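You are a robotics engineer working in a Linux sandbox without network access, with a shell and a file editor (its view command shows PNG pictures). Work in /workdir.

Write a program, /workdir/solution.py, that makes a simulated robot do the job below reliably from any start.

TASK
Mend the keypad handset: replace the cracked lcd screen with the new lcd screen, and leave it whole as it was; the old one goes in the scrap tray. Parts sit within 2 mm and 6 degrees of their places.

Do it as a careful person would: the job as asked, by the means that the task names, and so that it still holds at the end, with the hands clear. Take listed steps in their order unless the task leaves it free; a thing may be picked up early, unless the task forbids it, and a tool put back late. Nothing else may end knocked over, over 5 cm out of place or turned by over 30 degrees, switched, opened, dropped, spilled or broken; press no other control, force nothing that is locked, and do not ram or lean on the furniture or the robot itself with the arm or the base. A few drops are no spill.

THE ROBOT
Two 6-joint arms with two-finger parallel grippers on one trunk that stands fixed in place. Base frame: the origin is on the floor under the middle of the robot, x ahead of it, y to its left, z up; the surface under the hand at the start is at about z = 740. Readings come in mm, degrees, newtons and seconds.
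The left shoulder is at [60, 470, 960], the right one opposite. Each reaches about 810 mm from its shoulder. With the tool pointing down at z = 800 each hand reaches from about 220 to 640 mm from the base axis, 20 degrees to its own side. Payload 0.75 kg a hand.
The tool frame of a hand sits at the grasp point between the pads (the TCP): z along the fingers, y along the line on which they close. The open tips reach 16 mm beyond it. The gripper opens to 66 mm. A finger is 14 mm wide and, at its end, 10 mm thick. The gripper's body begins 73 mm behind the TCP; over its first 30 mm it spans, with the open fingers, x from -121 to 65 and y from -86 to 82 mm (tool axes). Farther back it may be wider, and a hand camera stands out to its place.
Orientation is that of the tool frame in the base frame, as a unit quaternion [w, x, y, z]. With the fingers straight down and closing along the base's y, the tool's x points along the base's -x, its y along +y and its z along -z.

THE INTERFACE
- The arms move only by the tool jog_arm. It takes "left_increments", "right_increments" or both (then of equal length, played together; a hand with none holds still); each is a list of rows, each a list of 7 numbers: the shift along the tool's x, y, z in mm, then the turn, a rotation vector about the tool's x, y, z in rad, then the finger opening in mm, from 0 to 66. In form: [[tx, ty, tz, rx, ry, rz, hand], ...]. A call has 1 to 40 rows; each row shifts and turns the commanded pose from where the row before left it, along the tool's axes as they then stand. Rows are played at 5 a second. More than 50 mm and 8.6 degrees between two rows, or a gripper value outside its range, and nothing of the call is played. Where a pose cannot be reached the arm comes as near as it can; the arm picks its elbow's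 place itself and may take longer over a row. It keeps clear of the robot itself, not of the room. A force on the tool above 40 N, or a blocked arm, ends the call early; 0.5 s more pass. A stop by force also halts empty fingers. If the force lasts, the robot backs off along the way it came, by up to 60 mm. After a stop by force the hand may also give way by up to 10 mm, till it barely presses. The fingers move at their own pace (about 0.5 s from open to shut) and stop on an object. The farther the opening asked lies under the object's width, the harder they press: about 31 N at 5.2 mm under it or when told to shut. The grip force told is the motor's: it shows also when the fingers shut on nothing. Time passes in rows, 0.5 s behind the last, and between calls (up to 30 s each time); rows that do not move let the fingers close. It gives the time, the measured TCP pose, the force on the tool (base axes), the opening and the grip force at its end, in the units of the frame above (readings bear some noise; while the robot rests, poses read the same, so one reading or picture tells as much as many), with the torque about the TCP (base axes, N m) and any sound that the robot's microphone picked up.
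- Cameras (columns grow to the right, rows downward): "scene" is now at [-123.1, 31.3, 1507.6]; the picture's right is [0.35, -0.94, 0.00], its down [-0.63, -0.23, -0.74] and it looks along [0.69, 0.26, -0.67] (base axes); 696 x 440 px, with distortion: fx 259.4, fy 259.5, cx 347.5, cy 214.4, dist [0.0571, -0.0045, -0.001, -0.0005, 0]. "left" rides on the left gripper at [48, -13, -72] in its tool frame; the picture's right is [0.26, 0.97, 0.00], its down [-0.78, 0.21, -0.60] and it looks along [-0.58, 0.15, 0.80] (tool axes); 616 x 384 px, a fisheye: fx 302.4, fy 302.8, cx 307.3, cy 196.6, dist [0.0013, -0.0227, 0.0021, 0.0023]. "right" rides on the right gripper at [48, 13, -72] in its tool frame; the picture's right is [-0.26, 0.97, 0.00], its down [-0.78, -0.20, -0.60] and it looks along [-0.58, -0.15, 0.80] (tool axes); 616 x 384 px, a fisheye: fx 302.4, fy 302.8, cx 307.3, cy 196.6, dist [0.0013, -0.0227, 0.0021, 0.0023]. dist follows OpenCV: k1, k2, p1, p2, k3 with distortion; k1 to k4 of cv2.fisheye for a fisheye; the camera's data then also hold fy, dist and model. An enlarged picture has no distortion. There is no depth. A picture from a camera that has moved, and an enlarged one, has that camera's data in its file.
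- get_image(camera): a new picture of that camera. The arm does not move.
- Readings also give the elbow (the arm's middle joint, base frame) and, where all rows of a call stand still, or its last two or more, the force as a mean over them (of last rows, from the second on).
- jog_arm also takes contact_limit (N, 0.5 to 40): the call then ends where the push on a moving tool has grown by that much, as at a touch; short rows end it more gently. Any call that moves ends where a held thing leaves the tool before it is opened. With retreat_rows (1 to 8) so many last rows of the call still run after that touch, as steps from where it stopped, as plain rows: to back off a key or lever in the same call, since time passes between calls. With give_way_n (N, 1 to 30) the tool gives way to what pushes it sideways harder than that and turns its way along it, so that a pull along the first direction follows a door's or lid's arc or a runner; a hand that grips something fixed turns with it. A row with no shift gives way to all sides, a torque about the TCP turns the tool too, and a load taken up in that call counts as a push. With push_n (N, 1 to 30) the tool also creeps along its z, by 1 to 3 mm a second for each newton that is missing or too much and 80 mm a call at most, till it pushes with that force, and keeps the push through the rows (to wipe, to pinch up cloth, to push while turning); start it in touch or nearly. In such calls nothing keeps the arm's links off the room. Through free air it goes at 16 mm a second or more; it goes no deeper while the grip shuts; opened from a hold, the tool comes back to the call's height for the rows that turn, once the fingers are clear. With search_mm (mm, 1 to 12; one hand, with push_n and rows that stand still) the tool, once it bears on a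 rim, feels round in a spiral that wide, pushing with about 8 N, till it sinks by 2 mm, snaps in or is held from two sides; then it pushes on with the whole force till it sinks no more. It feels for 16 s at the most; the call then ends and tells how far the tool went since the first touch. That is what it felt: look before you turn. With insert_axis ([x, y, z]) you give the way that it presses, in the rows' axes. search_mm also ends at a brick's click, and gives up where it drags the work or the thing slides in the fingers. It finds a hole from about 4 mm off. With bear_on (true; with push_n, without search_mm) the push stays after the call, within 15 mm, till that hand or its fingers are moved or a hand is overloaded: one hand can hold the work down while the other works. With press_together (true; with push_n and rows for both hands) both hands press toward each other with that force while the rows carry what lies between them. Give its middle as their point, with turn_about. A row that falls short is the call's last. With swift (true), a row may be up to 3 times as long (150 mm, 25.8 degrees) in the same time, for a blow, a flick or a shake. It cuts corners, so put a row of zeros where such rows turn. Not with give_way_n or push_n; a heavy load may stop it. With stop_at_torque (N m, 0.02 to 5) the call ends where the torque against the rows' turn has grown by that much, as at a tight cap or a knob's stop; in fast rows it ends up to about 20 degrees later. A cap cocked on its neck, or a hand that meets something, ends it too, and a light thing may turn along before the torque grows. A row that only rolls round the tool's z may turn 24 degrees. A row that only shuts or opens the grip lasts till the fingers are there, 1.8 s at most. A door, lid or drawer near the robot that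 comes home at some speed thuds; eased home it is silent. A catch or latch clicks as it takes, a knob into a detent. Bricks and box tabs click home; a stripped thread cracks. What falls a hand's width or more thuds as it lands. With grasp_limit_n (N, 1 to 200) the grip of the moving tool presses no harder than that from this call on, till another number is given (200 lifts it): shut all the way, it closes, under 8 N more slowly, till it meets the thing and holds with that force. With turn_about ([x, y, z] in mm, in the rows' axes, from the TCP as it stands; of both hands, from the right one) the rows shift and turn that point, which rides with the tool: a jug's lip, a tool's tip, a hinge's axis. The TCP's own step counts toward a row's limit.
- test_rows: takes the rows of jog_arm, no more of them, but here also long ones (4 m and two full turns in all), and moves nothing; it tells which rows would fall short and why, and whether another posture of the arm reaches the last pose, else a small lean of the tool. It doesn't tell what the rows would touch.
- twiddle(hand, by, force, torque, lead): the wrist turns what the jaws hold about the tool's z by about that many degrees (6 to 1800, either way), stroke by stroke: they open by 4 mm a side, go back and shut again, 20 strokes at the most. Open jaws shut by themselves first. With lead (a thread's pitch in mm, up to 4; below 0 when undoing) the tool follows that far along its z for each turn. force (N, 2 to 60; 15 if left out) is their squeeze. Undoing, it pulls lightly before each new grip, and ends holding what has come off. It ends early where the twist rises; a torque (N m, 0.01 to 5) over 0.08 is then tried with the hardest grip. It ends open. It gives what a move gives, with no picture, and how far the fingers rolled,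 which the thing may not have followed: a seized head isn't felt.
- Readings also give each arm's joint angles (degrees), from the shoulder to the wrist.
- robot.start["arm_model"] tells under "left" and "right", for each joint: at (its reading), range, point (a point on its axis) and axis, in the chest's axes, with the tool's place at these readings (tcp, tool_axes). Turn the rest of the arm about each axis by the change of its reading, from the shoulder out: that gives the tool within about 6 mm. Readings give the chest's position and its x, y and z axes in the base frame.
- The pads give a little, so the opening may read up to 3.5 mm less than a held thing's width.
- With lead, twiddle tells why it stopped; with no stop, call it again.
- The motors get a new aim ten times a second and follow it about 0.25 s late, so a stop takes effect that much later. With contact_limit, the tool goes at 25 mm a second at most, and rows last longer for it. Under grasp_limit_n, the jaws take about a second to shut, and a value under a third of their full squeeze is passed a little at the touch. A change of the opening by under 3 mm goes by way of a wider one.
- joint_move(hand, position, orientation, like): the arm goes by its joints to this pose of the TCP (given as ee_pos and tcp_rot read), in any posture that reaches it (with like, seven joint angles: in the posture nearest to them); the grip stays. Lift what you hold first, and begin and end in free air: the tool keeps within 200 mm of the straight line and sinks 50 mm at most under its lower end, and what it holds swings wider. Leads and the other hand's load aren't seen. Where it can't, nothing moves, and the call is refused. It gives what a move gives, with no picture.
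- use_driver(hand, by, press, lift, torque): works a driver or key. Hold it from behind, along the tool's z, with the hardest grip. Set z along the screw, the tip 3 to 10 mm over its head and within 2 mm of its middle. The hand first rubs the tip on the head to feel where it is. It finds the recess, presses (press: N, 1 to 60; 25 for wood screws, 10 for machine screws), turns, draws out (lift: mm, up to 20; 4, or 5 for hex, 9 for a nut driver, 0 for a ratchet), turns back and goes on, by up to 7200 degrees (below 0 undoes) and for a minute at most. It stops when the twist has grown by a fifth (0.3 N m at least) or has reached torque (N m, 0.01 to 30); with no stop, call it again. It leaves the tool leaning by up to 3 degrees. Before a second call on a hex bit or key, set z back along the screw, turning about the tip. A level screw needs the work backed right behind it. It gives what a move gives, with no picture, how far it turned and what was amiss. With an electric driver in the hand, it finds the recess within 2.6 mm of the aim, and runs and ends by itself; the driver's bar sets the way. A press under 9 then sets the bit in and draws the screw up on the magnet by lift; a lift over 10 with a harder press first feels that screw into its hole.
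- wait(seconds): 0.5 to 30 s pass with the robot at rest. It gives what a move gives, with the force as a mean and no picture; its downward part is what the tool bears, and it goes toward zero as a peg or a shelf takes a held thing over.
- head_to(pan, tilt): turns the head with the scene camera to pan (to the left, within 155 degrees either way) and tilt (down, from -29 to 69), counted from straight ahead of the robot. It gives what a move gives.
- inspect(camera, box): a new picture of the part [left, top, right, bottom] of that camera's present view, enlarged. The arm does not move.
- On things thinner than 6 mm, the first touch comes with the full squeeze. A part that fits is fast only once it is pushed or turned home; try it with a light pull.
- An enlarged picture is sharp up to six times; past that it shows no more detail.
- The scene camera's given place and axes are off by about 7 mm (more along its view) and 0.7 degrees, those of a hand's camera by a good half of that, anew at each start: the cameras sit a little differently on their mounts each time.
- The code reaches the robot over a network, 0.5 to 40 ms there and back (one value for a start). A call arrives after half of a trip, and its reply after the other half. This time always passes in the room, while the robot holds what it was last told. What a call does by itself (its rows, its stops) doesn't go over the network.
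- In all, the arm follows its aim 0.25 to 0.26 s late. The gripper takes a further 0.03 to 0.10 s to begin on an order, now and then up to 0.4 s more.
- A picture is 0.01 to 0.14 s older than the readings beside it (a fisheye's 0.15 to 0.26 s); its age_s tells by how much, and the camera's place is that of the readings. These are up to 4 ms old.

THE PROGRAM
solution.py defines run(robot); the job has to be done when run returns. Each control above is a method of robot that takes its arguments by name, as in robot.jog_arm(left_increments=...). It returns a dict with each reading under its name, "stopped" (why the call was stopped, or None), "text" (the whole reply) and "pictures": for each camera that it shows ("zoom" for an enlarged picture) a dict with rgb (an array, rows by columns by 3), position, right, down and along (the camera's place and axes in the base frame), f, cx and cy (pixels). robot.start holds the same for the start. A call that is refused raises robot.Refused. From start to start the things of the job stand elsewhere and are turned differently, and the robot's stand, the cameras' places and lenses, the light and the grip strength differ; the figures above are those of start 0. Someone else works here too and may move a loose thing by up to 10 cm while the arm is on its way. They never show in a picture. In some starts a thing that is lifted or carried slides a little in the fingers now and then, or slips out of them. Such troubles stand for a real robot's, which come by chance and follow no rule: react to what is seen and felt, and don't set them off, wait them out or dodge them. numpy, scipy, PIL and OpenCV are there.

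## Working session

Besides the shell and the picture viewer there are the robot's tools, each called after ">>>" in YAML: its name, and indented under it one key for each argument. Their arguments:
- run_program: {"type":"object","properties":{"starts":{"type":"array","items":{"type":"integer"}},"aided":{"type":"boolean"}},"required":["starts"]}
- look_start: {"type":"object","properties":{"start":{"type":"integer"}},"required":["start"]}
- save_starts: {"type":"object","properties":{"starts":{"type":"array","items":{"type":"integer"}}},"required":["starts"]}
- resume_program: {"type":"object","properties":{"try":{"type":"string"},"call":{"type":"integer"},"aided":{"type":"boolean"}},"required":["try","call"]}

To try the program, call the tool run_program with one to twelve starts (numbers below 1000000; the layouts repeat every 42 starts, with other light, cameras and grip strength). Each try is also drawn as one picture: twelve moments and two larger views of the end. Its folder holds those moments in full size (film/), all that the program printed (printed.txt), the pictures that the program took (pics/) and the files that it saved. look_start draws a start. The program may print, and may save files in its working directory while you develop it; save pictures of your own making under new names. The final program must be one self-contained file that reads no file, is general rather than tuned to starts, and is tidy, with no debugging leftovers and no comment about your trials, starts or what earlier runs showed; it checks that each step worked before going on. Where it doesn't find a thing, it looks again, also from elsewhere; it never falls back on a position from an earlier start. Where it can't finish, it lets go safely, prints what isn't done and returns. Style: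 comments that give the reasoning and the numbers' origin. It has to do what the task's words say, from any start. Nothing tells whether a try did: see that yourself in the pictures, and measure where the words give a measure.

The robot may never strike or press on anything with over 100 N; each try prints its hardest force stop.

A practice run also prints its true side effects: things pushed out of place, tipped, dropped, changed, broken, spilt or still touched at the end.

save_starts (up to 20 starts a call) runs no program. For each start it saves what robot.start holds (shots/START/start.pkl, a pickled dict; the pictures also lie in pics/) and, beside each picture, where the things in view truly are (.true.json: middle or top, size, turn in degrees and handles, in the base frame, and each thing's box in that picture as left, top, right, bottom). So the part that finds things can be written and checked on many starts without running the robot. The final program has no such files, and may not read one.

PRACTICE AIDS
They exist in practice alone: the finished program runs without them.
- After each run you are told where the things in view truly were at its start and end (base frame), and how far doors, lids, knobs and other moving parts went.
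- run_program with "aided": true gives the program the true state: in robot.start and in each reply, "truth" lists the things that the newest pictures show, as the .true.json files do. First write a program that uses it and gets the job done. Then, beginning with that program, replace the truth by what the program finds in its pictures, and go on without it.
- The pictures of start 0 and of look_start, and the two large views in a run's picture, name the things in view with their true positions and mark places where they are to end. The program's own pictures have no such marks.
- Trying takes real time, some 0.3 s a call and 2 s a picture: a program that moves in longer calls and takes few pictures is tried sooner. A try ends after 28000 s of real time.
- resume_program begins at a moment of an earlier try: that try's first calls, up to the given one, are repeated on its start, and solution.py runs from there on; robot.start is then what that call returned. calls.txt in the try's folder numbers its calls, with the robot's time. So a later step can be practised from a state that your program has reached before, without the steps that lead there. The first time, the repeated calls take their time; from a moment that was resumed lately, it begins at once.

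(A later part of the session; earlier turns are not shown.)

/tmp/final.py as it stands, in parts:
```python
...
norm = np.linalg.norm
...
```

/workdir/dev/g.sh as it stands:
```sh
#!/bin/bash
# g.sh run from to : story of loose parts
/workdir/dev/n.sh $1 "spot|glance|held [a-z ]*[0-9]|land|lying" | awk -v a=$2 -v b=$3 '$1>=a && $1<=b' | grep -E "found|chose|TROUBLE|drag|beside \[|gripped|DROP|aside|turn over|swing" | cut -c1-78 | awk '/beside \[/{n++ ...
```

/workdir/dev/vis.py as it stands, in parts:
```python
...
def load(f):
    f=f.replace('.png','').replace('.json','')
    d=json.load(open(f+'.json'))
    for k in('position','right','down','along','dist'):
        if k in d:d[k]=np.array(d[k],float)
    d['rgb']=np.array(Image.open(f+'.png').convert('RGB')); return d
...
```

>>> run_program:
  starts: [168,169,170,171,172,173,174,175,176,177]
  aided: true

```text
start 168: the program ran to its end; ended at 378 s after 234 calls; force stops 0; side effects: none; picture: runs/050_start168/film.png
truly, at the start (base frame, mm): new lcd screen middle [358.0, -122.0, 755.0], turned -104.0 degrees; keypad middle [387.0, 0.0, 774.0], turned -90.0 degrees; phone front middle [415.0, 0.0, 772.0], turned -90.0 degrees; cracked lcd screen middle [439.0, 0.0, 772.0], turned -90.0 degrees; scrap top [416.0, 205.0, 744.0], turned -59.0 degrees; scrap tray middle [416.0, 205.0, 751.0], turned -59.0 degrees; phone holder middle [415.0, 0.0, 753.0], turned -90.0 degrees; spare screen board middle [394.0, -160.0, 750.0], turned -104.0 degrees; keypad phone leaflet middle [668.0, 77.0, 873.0], turned -74.0 degrees
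truly, at the end (base frame, mm): new lcd screen middle [439.0, 0.0, 772.0], turned -90.0 degrees; keypad phone middle [415.0, 0.0, 767.0], turned -90.0 degrees; keypad middle [387.0, 0.0, 774.0], turned -90.0 degrees; screen bezel middle [439.0, 0.0, 773.0], turned -89.0 degrees; phone front middle [415.0, 0.0, 772.0], turned -90.0 degrees; cracked lcd screen middle [416.0, 204.0, 746.0], turned -127.0 degrees; scrap top [416.0, 205.0, 744.0], turned -59.0 degrees; replacement screen middle [355.0, -483.0, 754.0], turned -90.0 degrees; scrap tray middle [416.0, 205.0, 751.0], turned -59.0 degrees; spare screen board middle [394.0, -160.0, 750.0], turned -104.0 degrees; purple phone middle [355.0, -575.0, 757.0], turned -90.0 degrees; pressure plate middle [515.0, -483.0, 757.0], turned -90.0 degrees; phone board middle [435.0, -575.0, 746.0], turned -90.0 degrees; folded blue t-shirt middle [455.0, 596.0, 769.0], turned -89.0 degrees; folded blue t-shirt middle [461.0, 588.0, 749.0], turned -91.0 degrees; foam pad middle [515.0, -575.0, 755.0], turned -90.0 degrees
Done: the new screen is in, bezel and front are latched, and the cracked screen lies in the tray.
calls 234 downs 4 stirs 3 lands 13 [] injected 0

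start 169: the program ran to its end; ended at 386 s after 223 calls; force stops 0; side effects: none; picture: runs/050_start169/film.png
truly, at the start (base frame, mm): new lcd screen middle [429.0, -179.0, 755.0], turned -99.0 degrees; keypad middle [437.0, -50.0, 774.0], turned -90.0 degrees; phone front middle [465.0, -50.0, 772.0], turned -90.0 degrees; cracked lcd screen middle [489.0, -50.0, 772.0], turned -90.0 degrees; scrap top [496.0, 109.0, 744.0], turned -61.0 degrees; scrap tray middle [496.0, 109.0, 751.0], turned -61.0 degrees; phone holder middle [465.0, -50.0, 753.0], turned -90.0 degrees; spare screen board middle [468.0, -214.0, 750.0], turned -99.0 degrees
truly, at the end (base frame, mm): new lcd screen middle [489.0, -50.0, 772.0], turned -89.0 degrees; keypad phone middle [465.0, -50.0, 767.0], turned -90.0 degrees; keypad middle [437.0, -50.0, 774.0], turned -90.0 degrees; screen bezel middle [489.0, -50.0, 773.0], turned -90.0 degrees; phone front middle [465.0, -50.0, 772.0], turned -90.0 degrees; cracked lcd screen middle [500.0, 99.0, 746.0], turned -34.0 degrees; scrap top [496.0, 109.0, 744.0], turned -61.0 degrees; spare screen board middle [468.0, -214.0, 750.0], turned -99.0 degrees; replacement screen middle [405.0, -533.0, 754.0], turned -90.0 degrees; folded blue t-shirt middle [505.0, 546.0, 769.0], turned -89.0 degrees; folded blue t-shirt middle [511.0, 538.0, 749.0], turned -91.0 degrees; scrap tray middle [496.0, 109.0, 751.0], turned -61.0 degrees; purple phone middle [405.0, -625.0, 757.0], turned -90.0 degrees; pressure plate middle [565.0, -533.0, 757.0], turned -90.0 degrees; phone holder middle [465.0, -50.0, 753.0], turned -90.0 degrees; phone board middle [485.0, -625.0, 746.0], turned -90.0 degrees
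Done: the new screen is in, bezel and front are latched, and the cracked screen lies in the tray.
calls 223 downs 4 stirs 7 lands 19 [] injected 0

start 170: the program ran to its end; ended at 391 s after 226 calls; force stops 0; side effects: none; picture: runs/050_start170/film.png
truly, at the start (base frame, mm): new lcd screen middle [298.0, -186.0, 755.0], turned -107.0 degrees; keypad phone middle [365.0, -50.0, 767.0], turned -90.0 degrees; keypad middle [337.0, -50.0, 774.0], turned -90.0 degrees; phone front middle [365.0, -50.0, 772.0], turned -90.0 degrees; cracked lcd screen middle [389.0, -50.0, 772.0], turned -90.0 degrees; scrap top [403.0, 137.0, 744.0], turned -127.0 degrees; scrap tray middle [403.0, 137.0, 751.0], turned -127.0 degrees; spare screen board middle [332.0, -225.0, 750.0], turned -107.0 degrees; phone holder middle [365.0, -50.0, 753.0], turned -90.0 degrees; keypad phone leaflet middle [700.0, -173.0, 873.0], turned -73.0 degrees; replacement screen middle [305.0, -533.0, 754.0], turned -90.0 degrees
truly, at the end (base frame, mm): new lcd screen middle [389.0, -50.0, 772.0], turned -90.0 degrees; keypad phone middle [365.0, -50.0, 767.0], turned -90.0 degrees; keypad middle [337.0, -50.0, 774.0], turned -90.0 degrees; screen bezel middle [389.0, -50.0, 773.0], turned -90.0 degrees; phone front middle [365.0, -50.0, 772.0], turned -90.0 degrees; cracked lcd screen middle [407.0, 142.0, 746.0], turned -29.0 degrees; scrap top [403.0, 137.0, 744.0], turned -127.0 degrees; spare screen board middle [332.0, -225.0, 750.0], turned -107.0 degrees; replacement screen middle [305.0, -533.0, 754.0], turned -90.0 degrees; folded blue t-shirt middle [405.0, 546.0, 769.0], turned -89.0 degrees; scrap tray middle [403.0, 137.0, 751.0], turned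 -127.0 degrees; folded blue t-shirt middle [411.0, 538.0, 749.0], turned -91.0 degrees; pressure plate middle [465.0, -533.0, 757.0], turned -90.0 degrees; phone holder middle [365.0, -50.0, 753.0], turned -90.0 degrees; purple phone middle [305.0, -625.0, 757.0], turned -90.0 degrees; phone board middle [385.0, -625.0, 746.0], turned -90.0 degrees
Done: the new screen is in, bezel and front are latched, and the cracked screen lies in the tray.
calls 226 downs 3 stirs 2 lands 24 [] injected 0

start 171: the program ran to its end; ended at 330 s after 189 calls; force stops 0; side effects: none; picture: runs/050_start171/film.png
truly, at the start (base frame, mm): new lcd screen middle [408.0, -206.0, 755.0], turned -91.0 degrees; keypad phone middle [465.0, -100.0, 767.0], turned -90.0 degrees; keypad middle [437.0, -100.0, 774.0], turned -90.0 degrees; phone front middle [465.0, -100.0, 772.0], turned -90.0 degrees; cracked lcd screen middle [489.0, -100.0, 772.0], turned -90.0 degrees; scrap top [402.0, 105.0, 744.0], turned -87.0 degrees; scrap tray middle [402.0, 105.0, 751.0], turned -87.0 degrees; spare screen board middle [451.0, -235.0, 750.0], turned -91.0 degrees; phone holder middle [465.0, -100.0, 753.0], turned -90.0 degrees; replacement screen middle [405.0, -583.0, 754.0], turned -90.0 degrees; pressure plate middle [565.0, -583.0, 757.0], turned -90.0 degrees; keypad phone leaflet middle [789.0, -232.0, 873.0], turned -106.0 degrees; purple phone middle [405.0, -675.0, 757.0], turned -90.0 degrees
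truly, at the end (base frame, mm): new lcd screen middle [489.0, -100.0, 772.0], turned -90.0 degrees; keypad phone middle [465.0, -100.0, 767.0], turned -90.0 degrees; keypad middle [437.0, -100.0, 774.0], turned -90.0 degrees; screen bezel middle [489.0, -100.0, 773.0], turned -90.0 degrees; phone front middle [465.0, -100.0, 772.0], turned -90.0 degrees; cracked lcd screen middle [402.0, 104.0, 746.0], turned -31.0 degrees; scrap top [402.0, 105.0, 744.0], turned -87.0 degrees; spare screen board middle [451.0, -235.0, 750.0], turned -91.0 degrees; folded blue t-shirt middle [505.0, 496.0, 769.0], turned -89.0 degrees; folded blue t-shirt middle [511.0, 488.0, 749.0], turned -91.0 degrees; scrap tray middle [402.0, 105.0, 751.0], turned -87.0 degrees; replacement screen middle [405.0, -583.0, 754.0], turned -90.0 degrees; phone holder middle [465.0, -100.0, 753.0], turned -90.0 degrees; purple phone middle [405.0, -675.0, 757.0], turned -90.0 degrees; pressure plate middle [565.0, -583.0, 757.0], turned -90.0 degrees
Done: the new screen is in, bezel and front are latched, and the cracked screen lies in the tray.
calls 189 downs 3 stirs 2 lands 15 [] injected 0

start 172: the program ran to its end; ended at 617 s after 345 calls; force stops 0; side effects: none; picture: runs/050_start172/film.png
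truly, at the start (base frame, mm): new lcd screen middle [346.0, -142.0, 755.0], turned -118.0 degrees; keypad phone middle [365.0, 0.0, 767.0], turned -90.0 degrees; keypad middle [337.0, 0.0, 774.0], turned -90.0 degrees; phone front middle [365.0, 0.0, 772.0], turned -90.0 degrees; cracked lcd screen middle [389.0, 0.0, 772.0], turned -90.0 degrees; scrap top [390.0, 197.0, 744.0], turned -117.0 degrees; spare screen board middle [372.0, -187.0, 750.0], turned -118.0 degrees; phone holder middle [365.0, 0.0, 753.0], turned -90.0 degrees; scrap tray middle [390.0, 197.0, 751.0], turned -117.0 degrees; keypad phone leaflet middle [701.0, 13.0, 873.0], turned -108.0 degrees; replacement screen middle [305.0, -483.0, 754.0], turned -90.0 degrees
truly, at the end (base frame, mm): new lcd screen middle [389.0, 0.0, 772.0], turned -90.0 degrees; keypad phone middle [365.0, 0.0, 767.0], turned -90.0 degrees; keypad middle [337.0, 0.0, 774.0], turned -90.0 degrees; screen bezel middle [389.0, 0.0, 773.0], turned -90.0 degrees; phone front middle [365.0, 0.0, 772.0], turned -90.0 degrees; cracked lcd screen middle [390.0, 198.0, 746.0], turned -134.0 degrees; scrap top [390.0, 197.0, 744.0], turned -117.0 degrees; replacement screen middle [305.0, -483.0, 754.0], turned -90.0 degrees; spare screen board middle [372.0, -187.0, 750.0], turned -118.0 degrees; scrap tray middle [390.0, 197.0, 751.0], turned -117.0 degrees; pressure plate middle [465.0, -483.0, 757.0], turned -90.0 degrees; purple phone middle [305.0, -575.0, 757.0], turned -90.0 degrees; folded blue t-shirt middle [405.0, 596.0, 769.0], turned -89.0 degrees; phone board middle [385.0, -575.0, 746.0], turned -90.0 degrees; folded blue t-shirt middle [411.0, 588.0, 749.0], turned -91.0 degrees; foam pad middle [465.0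, -575.0, 755.0], turned -90.0 degrees
Trying again, because the right arm was stopped: stopped in row 7 (right hand): the held thing left the tool; the commanded pose is now the measured one.
Trying again, because the bezel has come loose under the front.
Done: the new screen is in, bezel and front are latched, and the cracked screen lies in the tray.
calls 345 downs 6 stirs 3 lands 40 ['129 right arm was stopped: stopped in row 7 (right hand): the held thi', '260 bezel has come loose under the front'] injected 0

start 173: the program ran to its end; ended at 439 s after 248 calls; force stops 0; side effects: none; picture: runs/050_start173/film.png
truly, at the start (base frame, mm): new lcd screen middle [374.0, -130.0, 755.0], turned -70.0 degrees; keypad phone middle [365.0, 50.0, 767.0], turned -90.0 degrees; keypad middle [337.0, 50.0, 774.0], turned -90.0 degrees; screen bezel middle [389.0, 50.0, 773.0], turned -90.0 degrees; phone front middle [365.0, 50.0, 772.0], turned -90.0 degrees; cracked lcd screen middle [389.0, 50.0, 772.0], turned -90.0 degrees; scrap top [365.0, 198.0, 744.0], turned -130.0 degrees; spare screen board middle [425.0, -141.0, 750.0], turned -70.0 degrees; phone holder middle [365.0, 50.0, 753.0], turned -90.0 degrees; scrap tray middle [365.0, 198.0, 751.0], turned -130.0 degrees; pressure plate middle [465.0, -433.0, 757.0], turned -90.0 degrees; replacement screen middle [305.0, -433.0, 754.0], turned -90.0 degrees; keypad phone leaflet middle [676.0, 100.0, 873.0], turned -85.0 degrees; phone board middle [385.0, -525.0, 746.0], turned -90.0 degrees; foam pad middle [465.0, -525.0, 755.0], turned -90.0 degrees; purple phone middle [305.0, -525.0, 757.0], turned -90.0 degrees
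truly, at the end (base frame, mm): new lcd screen middle [389.0, 50.0, 772.0], turned -90.0 degrees; keypad phone middle [365.0, 50.0, 767.0], turned -90.0 degrees; keypad middle [337.0, 50.0, 774.0], turned -90.0 degrees; screen bezel middle [389.0, 50.0, 773.0], turned -90.0 degrees; phone front middle [365.0, 50.0, 772.0], turned -90.0 degrees; cracked lcd screen middle [365.0, 200.0, 746.0], turned -129.0 degrees; scrap top [365.0, 198.0, 744.0], turned -130.0 degrees; replacement screen middle [305.0, -433.0, 754.0], turned -90.0 degrees; scrap tray middle [365.0, 198.0, 751.0], turned -130.0 degrees; pressure plate middle [465.0, -433.0, 757.0], turned -90.0 degrees; purple phone middle [305.0, -525.0, 757.0], turned -90.0 degrees; phone board middle [385.0, -525.0, 746.0], turned -90.0 degrees; spare screen board middle [425.0, -141.0, 750.0], turned -70.0 degrees; foam pad middle [465.0, -525.0, 755.0], turned -90.0 degrees; bed pad middle [305.0, -617.0, 755.0], turned -90.0 degrees; phone holder middle [365.0, 50.0, 753.0], turned -90.0 degrees
Trying again, because the right arm was stopped: stopped in row 6 (right hand): the held thing left the tool; the commanded pose is now the measured one.
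Trying again, because the right arm was stopped: stopped in row 7 (right hand): the held thing left the tool; the commanded pose is now the measured one.
Done: the new screen is in, bezel and front are latched, and the cracked screen lies in the tray.
calls 248 downs 3 stirs 2 lands 19 ['65 right arm was stopped: stopped in row 6 (right hand): the held thin', '123 right arm was stopped: stopped in row 7 (right hand): the held thi'] injected 0

start 174: the program ran to its end; ended at 390 s after 221 calls; force stops 0; side effects: none; picture: runs/050_start174/film.png
truly, at the start (base frame, mm): new lcd screen middle [321.0, -147.0, 755.0], turned -76.0 degrees; keypad phone middle [365.0, 0.0, 767.0], turned -90.0 degrees; keypad middle [337.0, 0.0, 774.0], turned -90.0 degrees; phone front middle [365.0, 0.0, 772.0], turned -90.0 degrees; cracked lcd screen middle [389.0, 0.0, 772.0], turned -90.0 degrees; scrap top [323.0, 161.0, 744.0], turned -68.0 degrees; scrap tray middle [323.0, 161.0, 751.0], turned -68.0 degrees; spare screen board middle [371.0, -163.0, 750.0], turned -76.0 degrees; phone holder middle [365.0, 0.0, 753.0], turned -90.0 degrees; keypad phone leaflet middle [635.0, -46.0, 873.0], turned -86.0 degrees; replacement screen middle [305.0, -483.0, 754.0], turned -90.0 degrees; pressure plate middle [465.0, -483.0, 757.0], turned -90.0 degrees
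truly, at the end (base frame, mm): new lcd screen middle [389.0, 0.0, 772.0], turned -90.0 degrees; keypad phone middle [365.0, 0.0, 767.0], turned -90.0 degrees; keypad middle [337.0, 0.0, 774.0], turned -90.0 degrees; screen bezel middle [389.0, 0.0, 773.0], turned -90.0 degrees; phone front middle [365.0, 0.0, 772.0], turned -90.0 degrees; cracked lcd screen middle [323.0, 159.0, 746.0], turned -142.0 degrees; scrap top [323.0, 161.0, 744.0], turned -68.0 degrees; replacement screen middle [305.0, -483.0, 754.0], turned -90.0 degrees; scrap tray middle [323.0, 161.0, 751.0], turned -68.0 degrees; spare screen board middle [371.0, -163.0, 750.0], turned -76.0 degrees; pressure plate middle [465.0, -483.0, 757.0], turned -90.0 degrees; purple phone middle [305.0, -575.0, 757.0], turned -90.0 degrees; folded blue t-shirt middle [405.0, 596.0, 769.0], turned -89.0 degrees; phone board middle [385.0, -575.0, 746.0], turned -90.0 degrees; folded blue t-shirt middle [411.0, 588.0, 749.0], turned -91.0 degrees; foam pad middle [465.0, -575.0, 755.0], turned -90.0 degrees
Done: the new screen is in, bezel and front are latched, and the cracked screen lies in the tray.
calls 221 downs 4 stirs 4 lands 21 [] injected 0

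start 175: the program ran to its end; ended at 474 s after 279 calls; force stops 0; side effects: none; picture: runs/050_start175/film.png
truly, at the start (base frame, mm): new lcd screen middle [393.0, -171.0, 755.0], turned -79.0 degrees; keypad middle [387.0, 0.0, 774.0], turned -90.0 degrees; phone front middle [415.0, 0.0, 772.0], turned -90.0 degrees; cracked lcd screen middle [439.0, 0.0, 772.0], turned -90.0 degrees; scrap top [361.0, 173.0, 744.0], turned -92.0 degrees; scrap tray middle [361.0, 173.0, 751.0], turned -92.0 degrees; phone holder middle [415.0, 0.0, 753.0], turned -90.0 degrees; spare screen board middle [442.0, -190.0, 750.0], turned -79.0 degrees
truly, at the end (base frame, mm): new lcd screen middle [439.0, 0.0, 772.0], turned -90.0 degrees; keypad phone middle [415.0, 0.0, 767.0], turned -90.0 degrees; keypad middle [387.0, 0.0, 774.0], turned -90.0 degrees; screen bezel middle [439.0, 0.0, 773.0], turned -90.0 degrees; phone front middle [415.0, 0.0, 772.0], turned -90.0 degrees; cracked lcd screen middle [358.0, 175.0, 746.0], turned -134.0 degrees; scrap top [361.0, 173.0, 744.0], turned -92.0 degrees; replacement screen middle [355.0, -483.0, 754.0], turned -90.0 degrees; scrap tray middle [361.0, 173.0, 751.0], turned -92.0 degrees; spare screen board middle [442.0, -190.0, 750.0], turned -79.0 degrees; purple phone middle [355.0, -575.0, 757.0], turned -90.0 degrees; pressure plate middle [515.0, -483.0, 757.0], turned -90.0 degrees; phone board middle [435.0, -575.0, 746.0], turned -90.0 degrees; folded blue t-shirt middle [455.0, 596.0, 769.0], turned -89.0 degrees; folded blue t-shirt middle [461.0, 588.0, 749.0], turned -91.0 degrees; foam pad middle [515.0, -575.0, 755.0], turned -90.0 degrees
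Trying again, because the right arm was stopped: stopped in row 14 (right hand): the held thing left the tool; the commanded pose is now the measured one.
Trying again, because the bezel is not fast in its seat.
Done: the new screen is in, bezel and front are latched, and the cracked screen lies in the tray.
calls 279 downs 4 stirs 5 lands 23 ['135 right arm was stopped: stopped in row 14 (right hand): the held th', '202 bezel is not fast in its seat'] injected 0

start 176: the program ran to its end; ended at 382 s after 219 calls; force stops 0; side effects: none; picture: runs/050_start176/film.png
truly, at the start (base frame, mm): new lcd screen middle [472.0, -186.0, 755.0], turned -84.0 degrees; keypad phone middle [465.0, -50.0, 767.0], turned -90.0 degrees; keypad middle [437.0, -50.0, 774.0], turned -90.0 degrees; phone front middle [465.0, -50.0, 772.0], turned -90.0 degrees; cracked lcd screen middle [489.0, -50.0, 772.0], turned -90.0 degrees; scrap top [480.0, 140.0, 744.0], turned -66.0 degrees; spare screen board middle [519.0, -209.0, 750.0], turned -84.0 degrees; phone holder middle [465.0, -50.0, 753.0], turned -90.0 degrees; scrap tray middle [480.0, 140.0, 751.0], turned -66.0 degrees; replacement screen middle [405.0, -533.0, 754.0], turned -90.0 degrees
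truly, at the end (base frame, mm): new lcd screen middle [489.0, -50.0, 772.0], turned -90.0 degrees; keypad phone middle [465.0, -50.0, 767.0], turned -90.0 degrees; keypad middle [437.0, -50.0, 774.0], turned -90.0 degrees; screen bezel middle [489.0, -50.0, 773.0], turned -90.0 degrees; phone front middle [465.0, -50.0, 772.0], turned -90.0 degrees; cracked lcd screen middle [486.0, 132.0, 746.0], turned -52.0 degrees; scrap top [480.0, 140.0, 744.0], turned -66.0 degrees; replacement screen middle [405.0, -533.0, 754.0], turned -90.0 degrees; spare screen board middle [519.0, -209.0, 750.0], turned -84.0 degrees; scrap tray middle [480.0, 140.0, 751.0], turned -66.0 degrees; folded blue t-shirt middle [505.0, 546.0, 769.0], turned -89.0 degrees; folded blue t-shirt middle [511.0, 538.0, 749.0], turned -91.0 degrees; purple phone middle [405.0, -625.0, 757.0], turned -90.0 degrees; pressure plate middle [565.0, -533.0, 757.0], turned -90.0 degrees; phone holder middle [465.0, -50.0, 753.0], turned -90.0 degrees; phone board middle [485.0, -625.0, 746.0], turned -90.0 degrees
Done: the new screen is in, bezel and front are latched, and the cracked screen lies in the tray.
calls 219 downs 3 stirs 2 lands 25 [] injected 0

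start 177: the program ran to its end; ended at 528 s after 281 calls; force stops 0; side effects: none; picture: runs/050_start177/film.png
truly, at the start (base frame, mm): new lcd screen middle [322.0, -175.0, 755.0], turned -81.0 degrees; keypad phone middle [365.0, 0.0, 767.0], turned -90.0 degrees; keypad middle [337.0, 0.0, 774.0], turned -90.0 degrees; screen bezel middle [389.0, 0.0, 773.0], turned -90.0 degrees; phone front middle [365.0, 0.0, 772.0], turned -90.0 degrees; cracked lcd screen middle [389.0, 0.0, 772.0], turned -90.0 degrees; scrap top [316.0, 139.0, 744.0], turned -112.0 degrees; scrap tray middle [316.0, 139.0, 751.0], turned -112.0 degrees; phone holder middle [365.0, 0.0, 753.0], turned -90.0 degrees; keypad phone leaflet middle [636.0, -29.0, 873.0], turned -105.0 degrees; spare screen board middle [370.0, -196.0, 750.0], turned -81.0 degrees; replacement screen middle [305.0, -483.0, 754.0], turned -90.0 degrees
truly, at the end (base frame, mm): new lcd screen middle [389.0, 0.0, 772.0], turned -90.0 degrees; keypad phone middle [365.0, 0.0, 767.0], turned -90.0 degrees; keypad middle [337.0, 0.0, 774.0], turned -90.0 degrees; screen bezel middle [389.0, 0.0, 773.0], turned -90.0 degrees; phone front middle [365.0, 0.0, 772.0], turned -90.0 degrees; cracked lcd screen middle [316.0, 140.0, 746.0], turned -56.0 degrees; scrap top [316.0, 140.0, 744.0], turned -112.0 degrees; replacement screen middle [305.0, -483.0, 754.0], turned -90.0 degrees; spare screen board middle [370.0, -196.0, 750.0], turned -81.0 degrees; scrap tray middle [316.0, 140.0, 751.0], turned -112.0 degrees; pressure plate middle [465.0, -483.0, 757.0], turned -90.0 degrees; purple phone middle [305.0, -575.0, 757.0], turned -90.0 degrees; folded blue t-shirt middle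 [405.0, 596.0, 769.0], turned -89.0 degrees; phone board middle [385.0, -575.0, 746.0], turned -90.0 degrees; folded blue t-shirt middle [411.0, 588.0, 749.0], turned -91.0 degrees; foam pad middle [465.0, -575.0, 755.0], turned -90.0 degrees
Trying again, because the left arm was stopped: stopped in row 9 (left hand): the held thing left the tool; the commanded pose is now the measured one.
Trying again, because the cracked screen was not found.
Trying again, because the bezel is not fast in its seat.
Done: the new screen is in, bezel and front are latched, and the cracked screen lies in the tray.
calls 281 downs 3 stirs 2 lands 19 ['88 left arm was stopped: stopped in row 9 (left hand): the held thing ', '105 cracked screen was not found', '221 bezel is not fast in its seat'] injected 0
```

```bash
cd /workdir; cat dev/n.sh; dev/g.sh 050_start177 80 135 | cut -c1-170
```

```text
#!/bin/bash
# n.sh run [pattern to drop]
cat /workdir/runs/$1/notes.txt | grep -E "^[0-9]|Error|Trouble:" | grep -Ev "${2:-glance|held|visit|spot}" | cut -c1-120 | sed 's/  */ /g; s/\([[ -]\)0\./\1./g'
  1x beside [-.30 .01 .38]
84 gripped [1.41 -1.48 2.39 -.35 .01 -.03] 34.9
88 TROUBLE the left arm was stopped: stopped in row 9 (left hand): the held th
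105 TROUBLE the cracked screen was not found
121 k30 found cracked screen 44/61+6 [-35.89 73.38 -20.14 42.35 -9.28 1.10]
123 chose left (-90, 0) 12 [1.40 -9.40] True 0
  1x beside [.32 .19 .05]
131 gripped [-.18 .44 .34 .20 -.31 .01] 44.9
```

```bash
cd /workdir; cat > /tmp/mv.py <<'EOF'
import pickle,glob,numpy as np
n=0
for f in sorted(glob.glob('runs/*/log.pkl')):
    try: st,log=pickle.load(open(f,'rb'))
    except Exception as e: continue
    seq=[st]+[d for _,_,d in log]
    if 'truth' not in st: continue
    n+=1
    last={}
    for k,d in enumerate(seq):
        for t in d.get('truth',[]) or []:
            nm=t.get('name')
            if nm in('scrap tray','spare screen board','phone holder'):
                p=np.array(t.get('middle'))
                if nm in last and np.linalg.norm(p-last[nm])>12: print(f,k,nm,last[nm],p)
                last[nm]=p
print(n)
EOF
python3 /tmp/mv.py | tail -30
```

```text
Traceback (most recent call last):
  File "/tmp/mv.py", line 15, in <module>
    if nm in last and np.linalg.norm(p-last[nm])>12: print(f,k,nm,last[nm],p)
                                     ~^~~~~~~~~
TypeError: unsupported operand type(s) for -: 'NoneType' and 'NoneType'
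```

```bash
cd /workdir; python3 - <<'EOF'
import pickle
st,log=pickle.load(open('runs/050_start177/log.pkl','rb'))
print(st['truth'][:2] if isinstance(st['truth'],list) else st['truth'])
EOF
grep -E "^(8[4-9]|9[0-9]|1[01][0-9]|12[0-3]) " runs/050_start177/notes.txt | cut -c1-150; cat dev/tr.py
```

```text
[{'name': 'new lcd screen', 'centre': [322.0, -175.0, 755.0], 'size': [36.0, 46.0, 4.0], 'yaw': -81.0, 'tilt': 0, 'foot_top_z': [753.0, 757.0]}, {'name': 'keypad phone', 'centre': [365.0, 0.0, 767.0], 'size': [47.0, 112.0, 10.0], 'yaw': -90.0, 'tilt': 0, 'foot_top_z': [762.0, 772.0]}]
84   gripped [1.41 -1.48 2.39 -0.35 0.01 -0.03] 34.9
88      >> stopped in row 9 (left hand): the held thing left the tool; the commanded pose is now the measured one
88   TROUBLE the left arm was stopped: stopped in row 9 (left hand): the held thing left the tool; the commanded pose is now the measured one
88   ===== scrap cracked screen
94 k21 seek cracked screen 47/61+-3 [-33.21 63.36 -16.20 34.96 3.14 -0.76]
99 k22 seek cracked screen 41/61+6 [-34.68 71.30 -14.46 42.70 -10.80 1.48]
101 k23 seek cracked screen 42/61+0 [-35.10 69.85 -9.01 46.20 20.05 -92.54]
103 k24 seek cracked screen(BACK) 36/52+0 [143.34 -145.08 -8.55 23.99 15.99 73.46]
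105 k25 seek cracked screen 41/61+6 [-37.24 69.18 -19.68 30.13 2.97 -10.24]
105   TROUBLE the cracked screen was not found
105   ===== scrap cracked screen
110 k26 seek cracked screen 0/0+0 [-74.26 142.63 85.70 92.24 115.59 42.33]
115 k27 seek cracked screen 40/61+6 [-34.48 71.80 -13.98 42.64 -14.53 2.73]
117 k28 seek cracked screen(BACK) 38/52+-5 [16.47 1.26 5.87 -0.68 -16.49 -2.97]
119 k29 seek cracked screen(BACK) 29/52+-3 [143.80 -140.55 -15.53 -9.29 17.62 54.06]
121 k30 found cracked screen 44/61+6 [-35.89 73.38 -20.14 42.35 -9.28 1.10]
121   chose left (-90, 0) 6 [0.80 -4.70] True 2
123 k31 lying cracked screen 55/61+6 [-33.65 66.19 -18.90 42.63 -0.81 0.54]
123   chose left (-90, 0) 12 [1.40 -9.40] True 0
123   in tray [43.54 -65.02 6.96 42.17 8.17 23.52]
import pickle,glob,sys
run=sys.argv[1]; D=glob.glob('/workdir/runs/%s'%(run.replace(':','_start') if ':' in run else run+'_*'))[0]
s,log=pickle.load(open(D+'/log.pkl','rb'))
a,b=int(sys.argv[2]),int(sys.argv[3]); last={}
for i,(n,kw,d) in enumerate(log,1):
    if not a<=i<=b: continue
    out=[]
    for it in d.get('truth') or []:
        if any(w in it['name'] for w in sys.argv[4:]):
            k='%s y%d t%d %s'%([int(v) for v in it['centre']],it['yaw'],it['tilt'],[int(v) for v in it['foot_top_z']])
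            if last.get(it['name'])!=k: out.append(it['name'][:12]+' '+k)
            last[it['name']]=k
    if out or d.get('heard'): print(i,d.get('heard') or '',' | '.join(out))
```

```bash
cd /workdir; sed -i "s/t.get('middle')/t.get('centre')/" /tmp/mv.py; python3 /tmp/mv.py | tail -30; cat > /tmp/mv2.py <<'EOF'
import pickle,glob,numpy as np
for f in sorted(glob.glob('runs/*/log.pkl')):
    try: st,log=pickle.load(open(f,'rb'))
    except Exception as e: continue
    seq=[st]+[d for _,_,d in log]
    if 'truth' not in st: continue
    last={}
    for k,d in enumerate(seq):
        for t in d.get('truth',[]) or []:
            nm=t.get('name')
            if nm not in('scrap tray','spare screen board','phone holder','scrap','screen bezel','phone front','cracked lcd screen','new lcd screen') and 'centre' in t and 'shirt' not in nm:
                p=np.array(t['centre'])
                if nm in last and np.linalg.norm(p-last[nm])>12: print(f,k,nm,last[nm],p)
                last[nm]=p
EOF
python3 /tmp/mv2.py | tail
```

```text
runs/048_start132/log.pkl 352 spare screen board [ 373. -165.  750.] [ 380. -146.  750.]
runs/048_start132/log.pkl 405 spare screen board [ 388. -143.  750.] [ 399. -121.  750.]
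runs/048_start133/log.pkl 56 spare screen board [ 447. -187.  750.] [ 462. -188.  750.]
runs/049_start133/log.pkl 58 spare screen board [ 443. -189.  750.] [ 455. -184.  750.]
127
runs/038_start88/log.pkl 303 keypad [336.   4. 774.] [330.  18. 774.]
runs/038_start88/log.pkl 892 keypad [339.  29. 773.] [338.  63. 752.]
```

```bash
cd /workdir; cat > /tmp/mv3.py <<'EOF'
import pickle,glob,numpy as np
for f in sorted(glob.glob('runs/*/log.pkl')):
    try: st,log=pickle.load(open(f,'rb'))
    except Exception as e: continue
    seq=[st]+[d for _,_,d in log]
    if 'truth' not in st: continue
    last={}
    for k,d in enumerate(seq):
        for t in d.get('truth',[]) or []:
            nm=t.get('name')
            if nm in('new lcd screen','scrap tray','spare screen board','phone holder') and 'centre' in t:
                p=np.array(t['centre'])
                if nm in last and np.linalg.norm(p-last[nm][0])>3 and k<70 and nm not in last.get('done',[]):
                    print(f,last[nm][1],k,nm,last[nm][0],p); last.setdefault('done',[]).append(nm)
                last[nm]=(p,k)
EOF
python3 /tmp/mv3.py | tail -20; ls runs | sed 's/.*start//' | sort -un | tr '\n' ' '
```

```text
runs/040_start0/log.pkl 26 27 new lcd screen [ 358. -121.  755.] [ 358. -121.  765.]
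runs/040_start1/log.pkl 28 29 new lcd screen [ 429. -181.  755.] [ 430. -181.  765.]
runs/041_start0/log.pkl 26 27 new lcd screen [ 358. -123.  755.] [ 358. -123.  766.]
runs/041_start1/log.pkl 26 27 new lcd screen [ 428. -180.  756.] [ 430. -180.  767.]
runs/042_start85/log.pkl 42 43 new lcd screen [ 429. -179.  755.] [ 429. -178.  759.]
runs/043_start97/log.pkl 56 57 new lcd screen [ 420. -256.  755.] [ 421. -253.  755.]
runs/043_start97/log.pkl 56 57 spare screen board [ 456. -294.  750.] [ 457. -291.  750.]
runs/048_start133/log.pkl 55 56 new lcd screen [ 398. -169.  755.] [ 413. -168.  755.]
runs/048_start133/log.pkl 55 56 spare screen board [ 447. -187.  750.] [ 462. -188.  750.]
runs/049_start133/log.pkl 56 57 new lcd screen [ 395. -170.  755.] [ 396. -170.  758.]
runs/049_start133/log.pkl 57 58 spare screen board [ 443. -189.  750.] [ 455. -184.  750.]
runs/049_start138/log.pkl 45 46 new lcd screen [ 362. -279.  755.] [ 366. -279.  755.]
runs/049_start138/log.pkl 45 46 spare screen board [ 412. -293.  750.] [ 417. -293.  750.]
0 1 2 3 4 5 6 7 8 9 10 11 12 13 14 15 16 17 18 19 42 43 45 47 48 49 51 52 55 57 58 60 84 85 86 87 88 89 90 91 92 93 94 95 96 97 98 99 100 101 102 103 126 127 128 129 130 131 132 133 134 135 136 137 138 139 140 168 169 170 171 172 173 174 175 176 177 
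```

```bash
cd /workdir/dev; ls; cat drop.py; ls old
```

```text
an1.py
an2.py
an3.py
an4.py
an5.py
an6.py
an7.py
an8.py
an9.py
ba1.py
ba2.py
ba3.py
ba4.py
ba5.py
ba6.py
ba7.py
ba8.py
base.py
bl.py
bz.py
calls.py
cm.py
core.py
depths.py
devtools.py
drop.py
drops.py
ds.pkl
ds.py
ds2.pkl
ds3.pkl
e1.py
e2.py
e3.py
e4.py
e5.py
e6.py
e7.py
e8.py
ed.py
fa.py
fin.py
fl.py
flip.py
fr.py
fv.py
fw.py
g.sh
hook.py
inj.py
jl.py
job.py
kin.py
lint.py
mk.sh
mont.py
n.sh
off.py
old
reach.py
reach2.py
s.sh
see.py
sk.py
slides.py
t1.py
t2.py
t3.py
t4.py
t5.py
t6.py
things.py
tr.py
trk.py
tw.py
vis.py
x1.py
x2.py
x3.py
x4.py
xs.sh
zoom.py


# ---- dev: the fingers are opened on the way, to practise the recovery from drops
_dr = {'n': 0, 'left': None}
_lift = Job.lift
def lift(job):
    _lift(job)
    rng = _dr.setdefault('rng', np.random.default_rng(int(abs(job.robot.start['right_ee_pos'][0])*1000) + SEED))
    name = job.arm.load.name
    count = _dr.setdefault(name, [0]); step = job.plan[0][0].__name__
    first = not _dr.get((name, step)); _dr[name, step] = True
    _dr['left'] = None
    if first and rng.random() < CHANCE[name]:
        goal = {'park': job.board.pose @ job.arm.load.rest if job.arm.load.rest is not None else None, 'scrap': job.tray.pose, 'seat': job.phone.pose @ job.arm.load.seat}[step]
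        _dr['left'] = norm(goal[:2, 3] - job.arm.tips[:2, 3]) * min(rng.uniform(0.05, 1.15), 0.93)
Job.lift = lift
_send = Arm.send
def send(arm, aims, grip=None, **options):
    if arm.load and _dr['left'] is not None:
        at = arm.command
        for k, aim in enumerate(aims):
            _dr['left'] -= norm((aim - at)[:2, 3]); at = aim
            if _dr['left'] < 0:
                _dr['left'] = None
                rows, tool = [], arm.command @ inv(TIP)
                for j, a in enumerate(aims[:k+3]):
                    v = to_vector(inv(tool) @ a @ inv(TIP)); s = max(1, norm(v[:3])/49, norm(v[3:])/8.4); v = v/s
                    shift, turn = np.round(v[:3], 1), np.round(np.radians(v[3:]), 3)
                    tool = tool @ from_vector(np.r_[shift, np.degrees(turn)])
                    rows.append([*shift.tolist(), *turn.tolist(), 0.0 if j < k else float(min(66, arm.load.grasp.width + 6))])
                arm.command = tool @ TIP
                arm.read(arm.robot.jog_arm(**{arm.side + '_increments': rows[:40]}))
                note('DROP', arm.load.name)
                _send(arm, [arm.command]*4, 0)
                raise Trouble('drop (injected)')
    return _send(arm, aims, grip, **options)
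Arm.send = send
SEED = 1
CHANCE = {'front': 0.5, 'bezel': 0.8, 'cracked screen': 0.8, 'new screen': 0.9}
core1.py
core_b.py
core_c.py
core_d.py
core_e.py
core_f.py
core_g.py
core_h.py
core_i.py
core_j.py
core_k.py
job_b.py
job_c.py
job_d.py
job_e.py
job_f.py
job_g.py
job_h.py
job_i.py
job_j.py
job_k.py
things_c.py
things_d.py
things_e.py
things_f.py
things_g.py
things_h.py
things_i.py
things_j.py
things_k.py
```

```bash
cd /workdir/dev; cat inj.py; ls ../runs | sed 's/_start/ /' | awk '{a[$1]=a[$1]" "$2} END{for(k in a) print k,a[k]}' | sort | tail -22; grep -l "SHIFT\|shifted\|INJ" ../runs/*/notes.txt | head -20
```

```text
# ---- dev: wrong beliefs stand in for things that were moved
_step = {n: getattr(Job, n) for n in ('park', 'scrap', 'seat')}
_inj = {}
def _shift(rng, T, far=(50, 100), turn=20):
    a, r = rng.uniform(0, 2*np.pi), rng.uniform(*far)
    return moved(T, [r*np.cos(a), r*np.sin(a), 0, 0, 0, rng.uniform(-turn, turn)])
def _wrap(n):
    def f(job, part):
        rng = _inj.setdefault('rng', np.random.default_rng(int(abs(job.robot.start['right_ee_pos'][0])*1000)))
        plan = _inj.setdefault('plan', {('park','front'): rng.choice(['phone','board','']), ('park','bezel'): rng.choice(['phone','board','','']),
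            ('scrap','cracked screen'): rng.choice(['tray','tray','phone']), ('seat','new screen'): rng.choice(['part','board','phone']),
            ('seat','bezel'): rng.choice(['part','board','','']), ('seat','front'): rng.choice(['part','phone','',''])})
        what = plan.pop((n, part.name), '')
        if what == 'part':
            part.lies_at(_shift(rng, part.pose), part.site)
        elif what:
            s = getattr(job, what); s.pose = _shift(rng, s.pose)
        if what: note('INJECT', what)
        return _step[n](job, part)
    f.__name__ = n
    return f
for _n in _step: setattr(Job, _n, _wrap(_n))
029  16 5
030  10 11 12 3 4 6 7 9
031  10 11 12 9
032  0 9
033  0 16 3 5 7 9
034  0 1 13 14 15 2 6 8
035  0 1 15 17 18 19 4
036  19 4 42 57
037  43 45 47 48 49 51 52 55 58 60
038  84 86 88 90 92 94
039  85 87 89 91 93 95
040  0 1
041  0 1
042  85 87 89 91 93 95
043  100 101 102 103 96 97 98 99
044  100 101 96 99
045  101 130 137 96
046  130 137 96 99
047  102 126 127 128 129 96 97 99
048  128 129 131 132 133 134 135 136
049  128 131 132 133 134 138 139 140
050  168 169 170 171 172 173 174 175 176 177
../runs/038_start84/notes.txt
../runs/038_start86/notes.txt
../runs/038_start88/notes.txt
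../runs/038_start90/notes.txt
../runs/038_start92/notes.txt
../runs/038_start94/notes.txt
```

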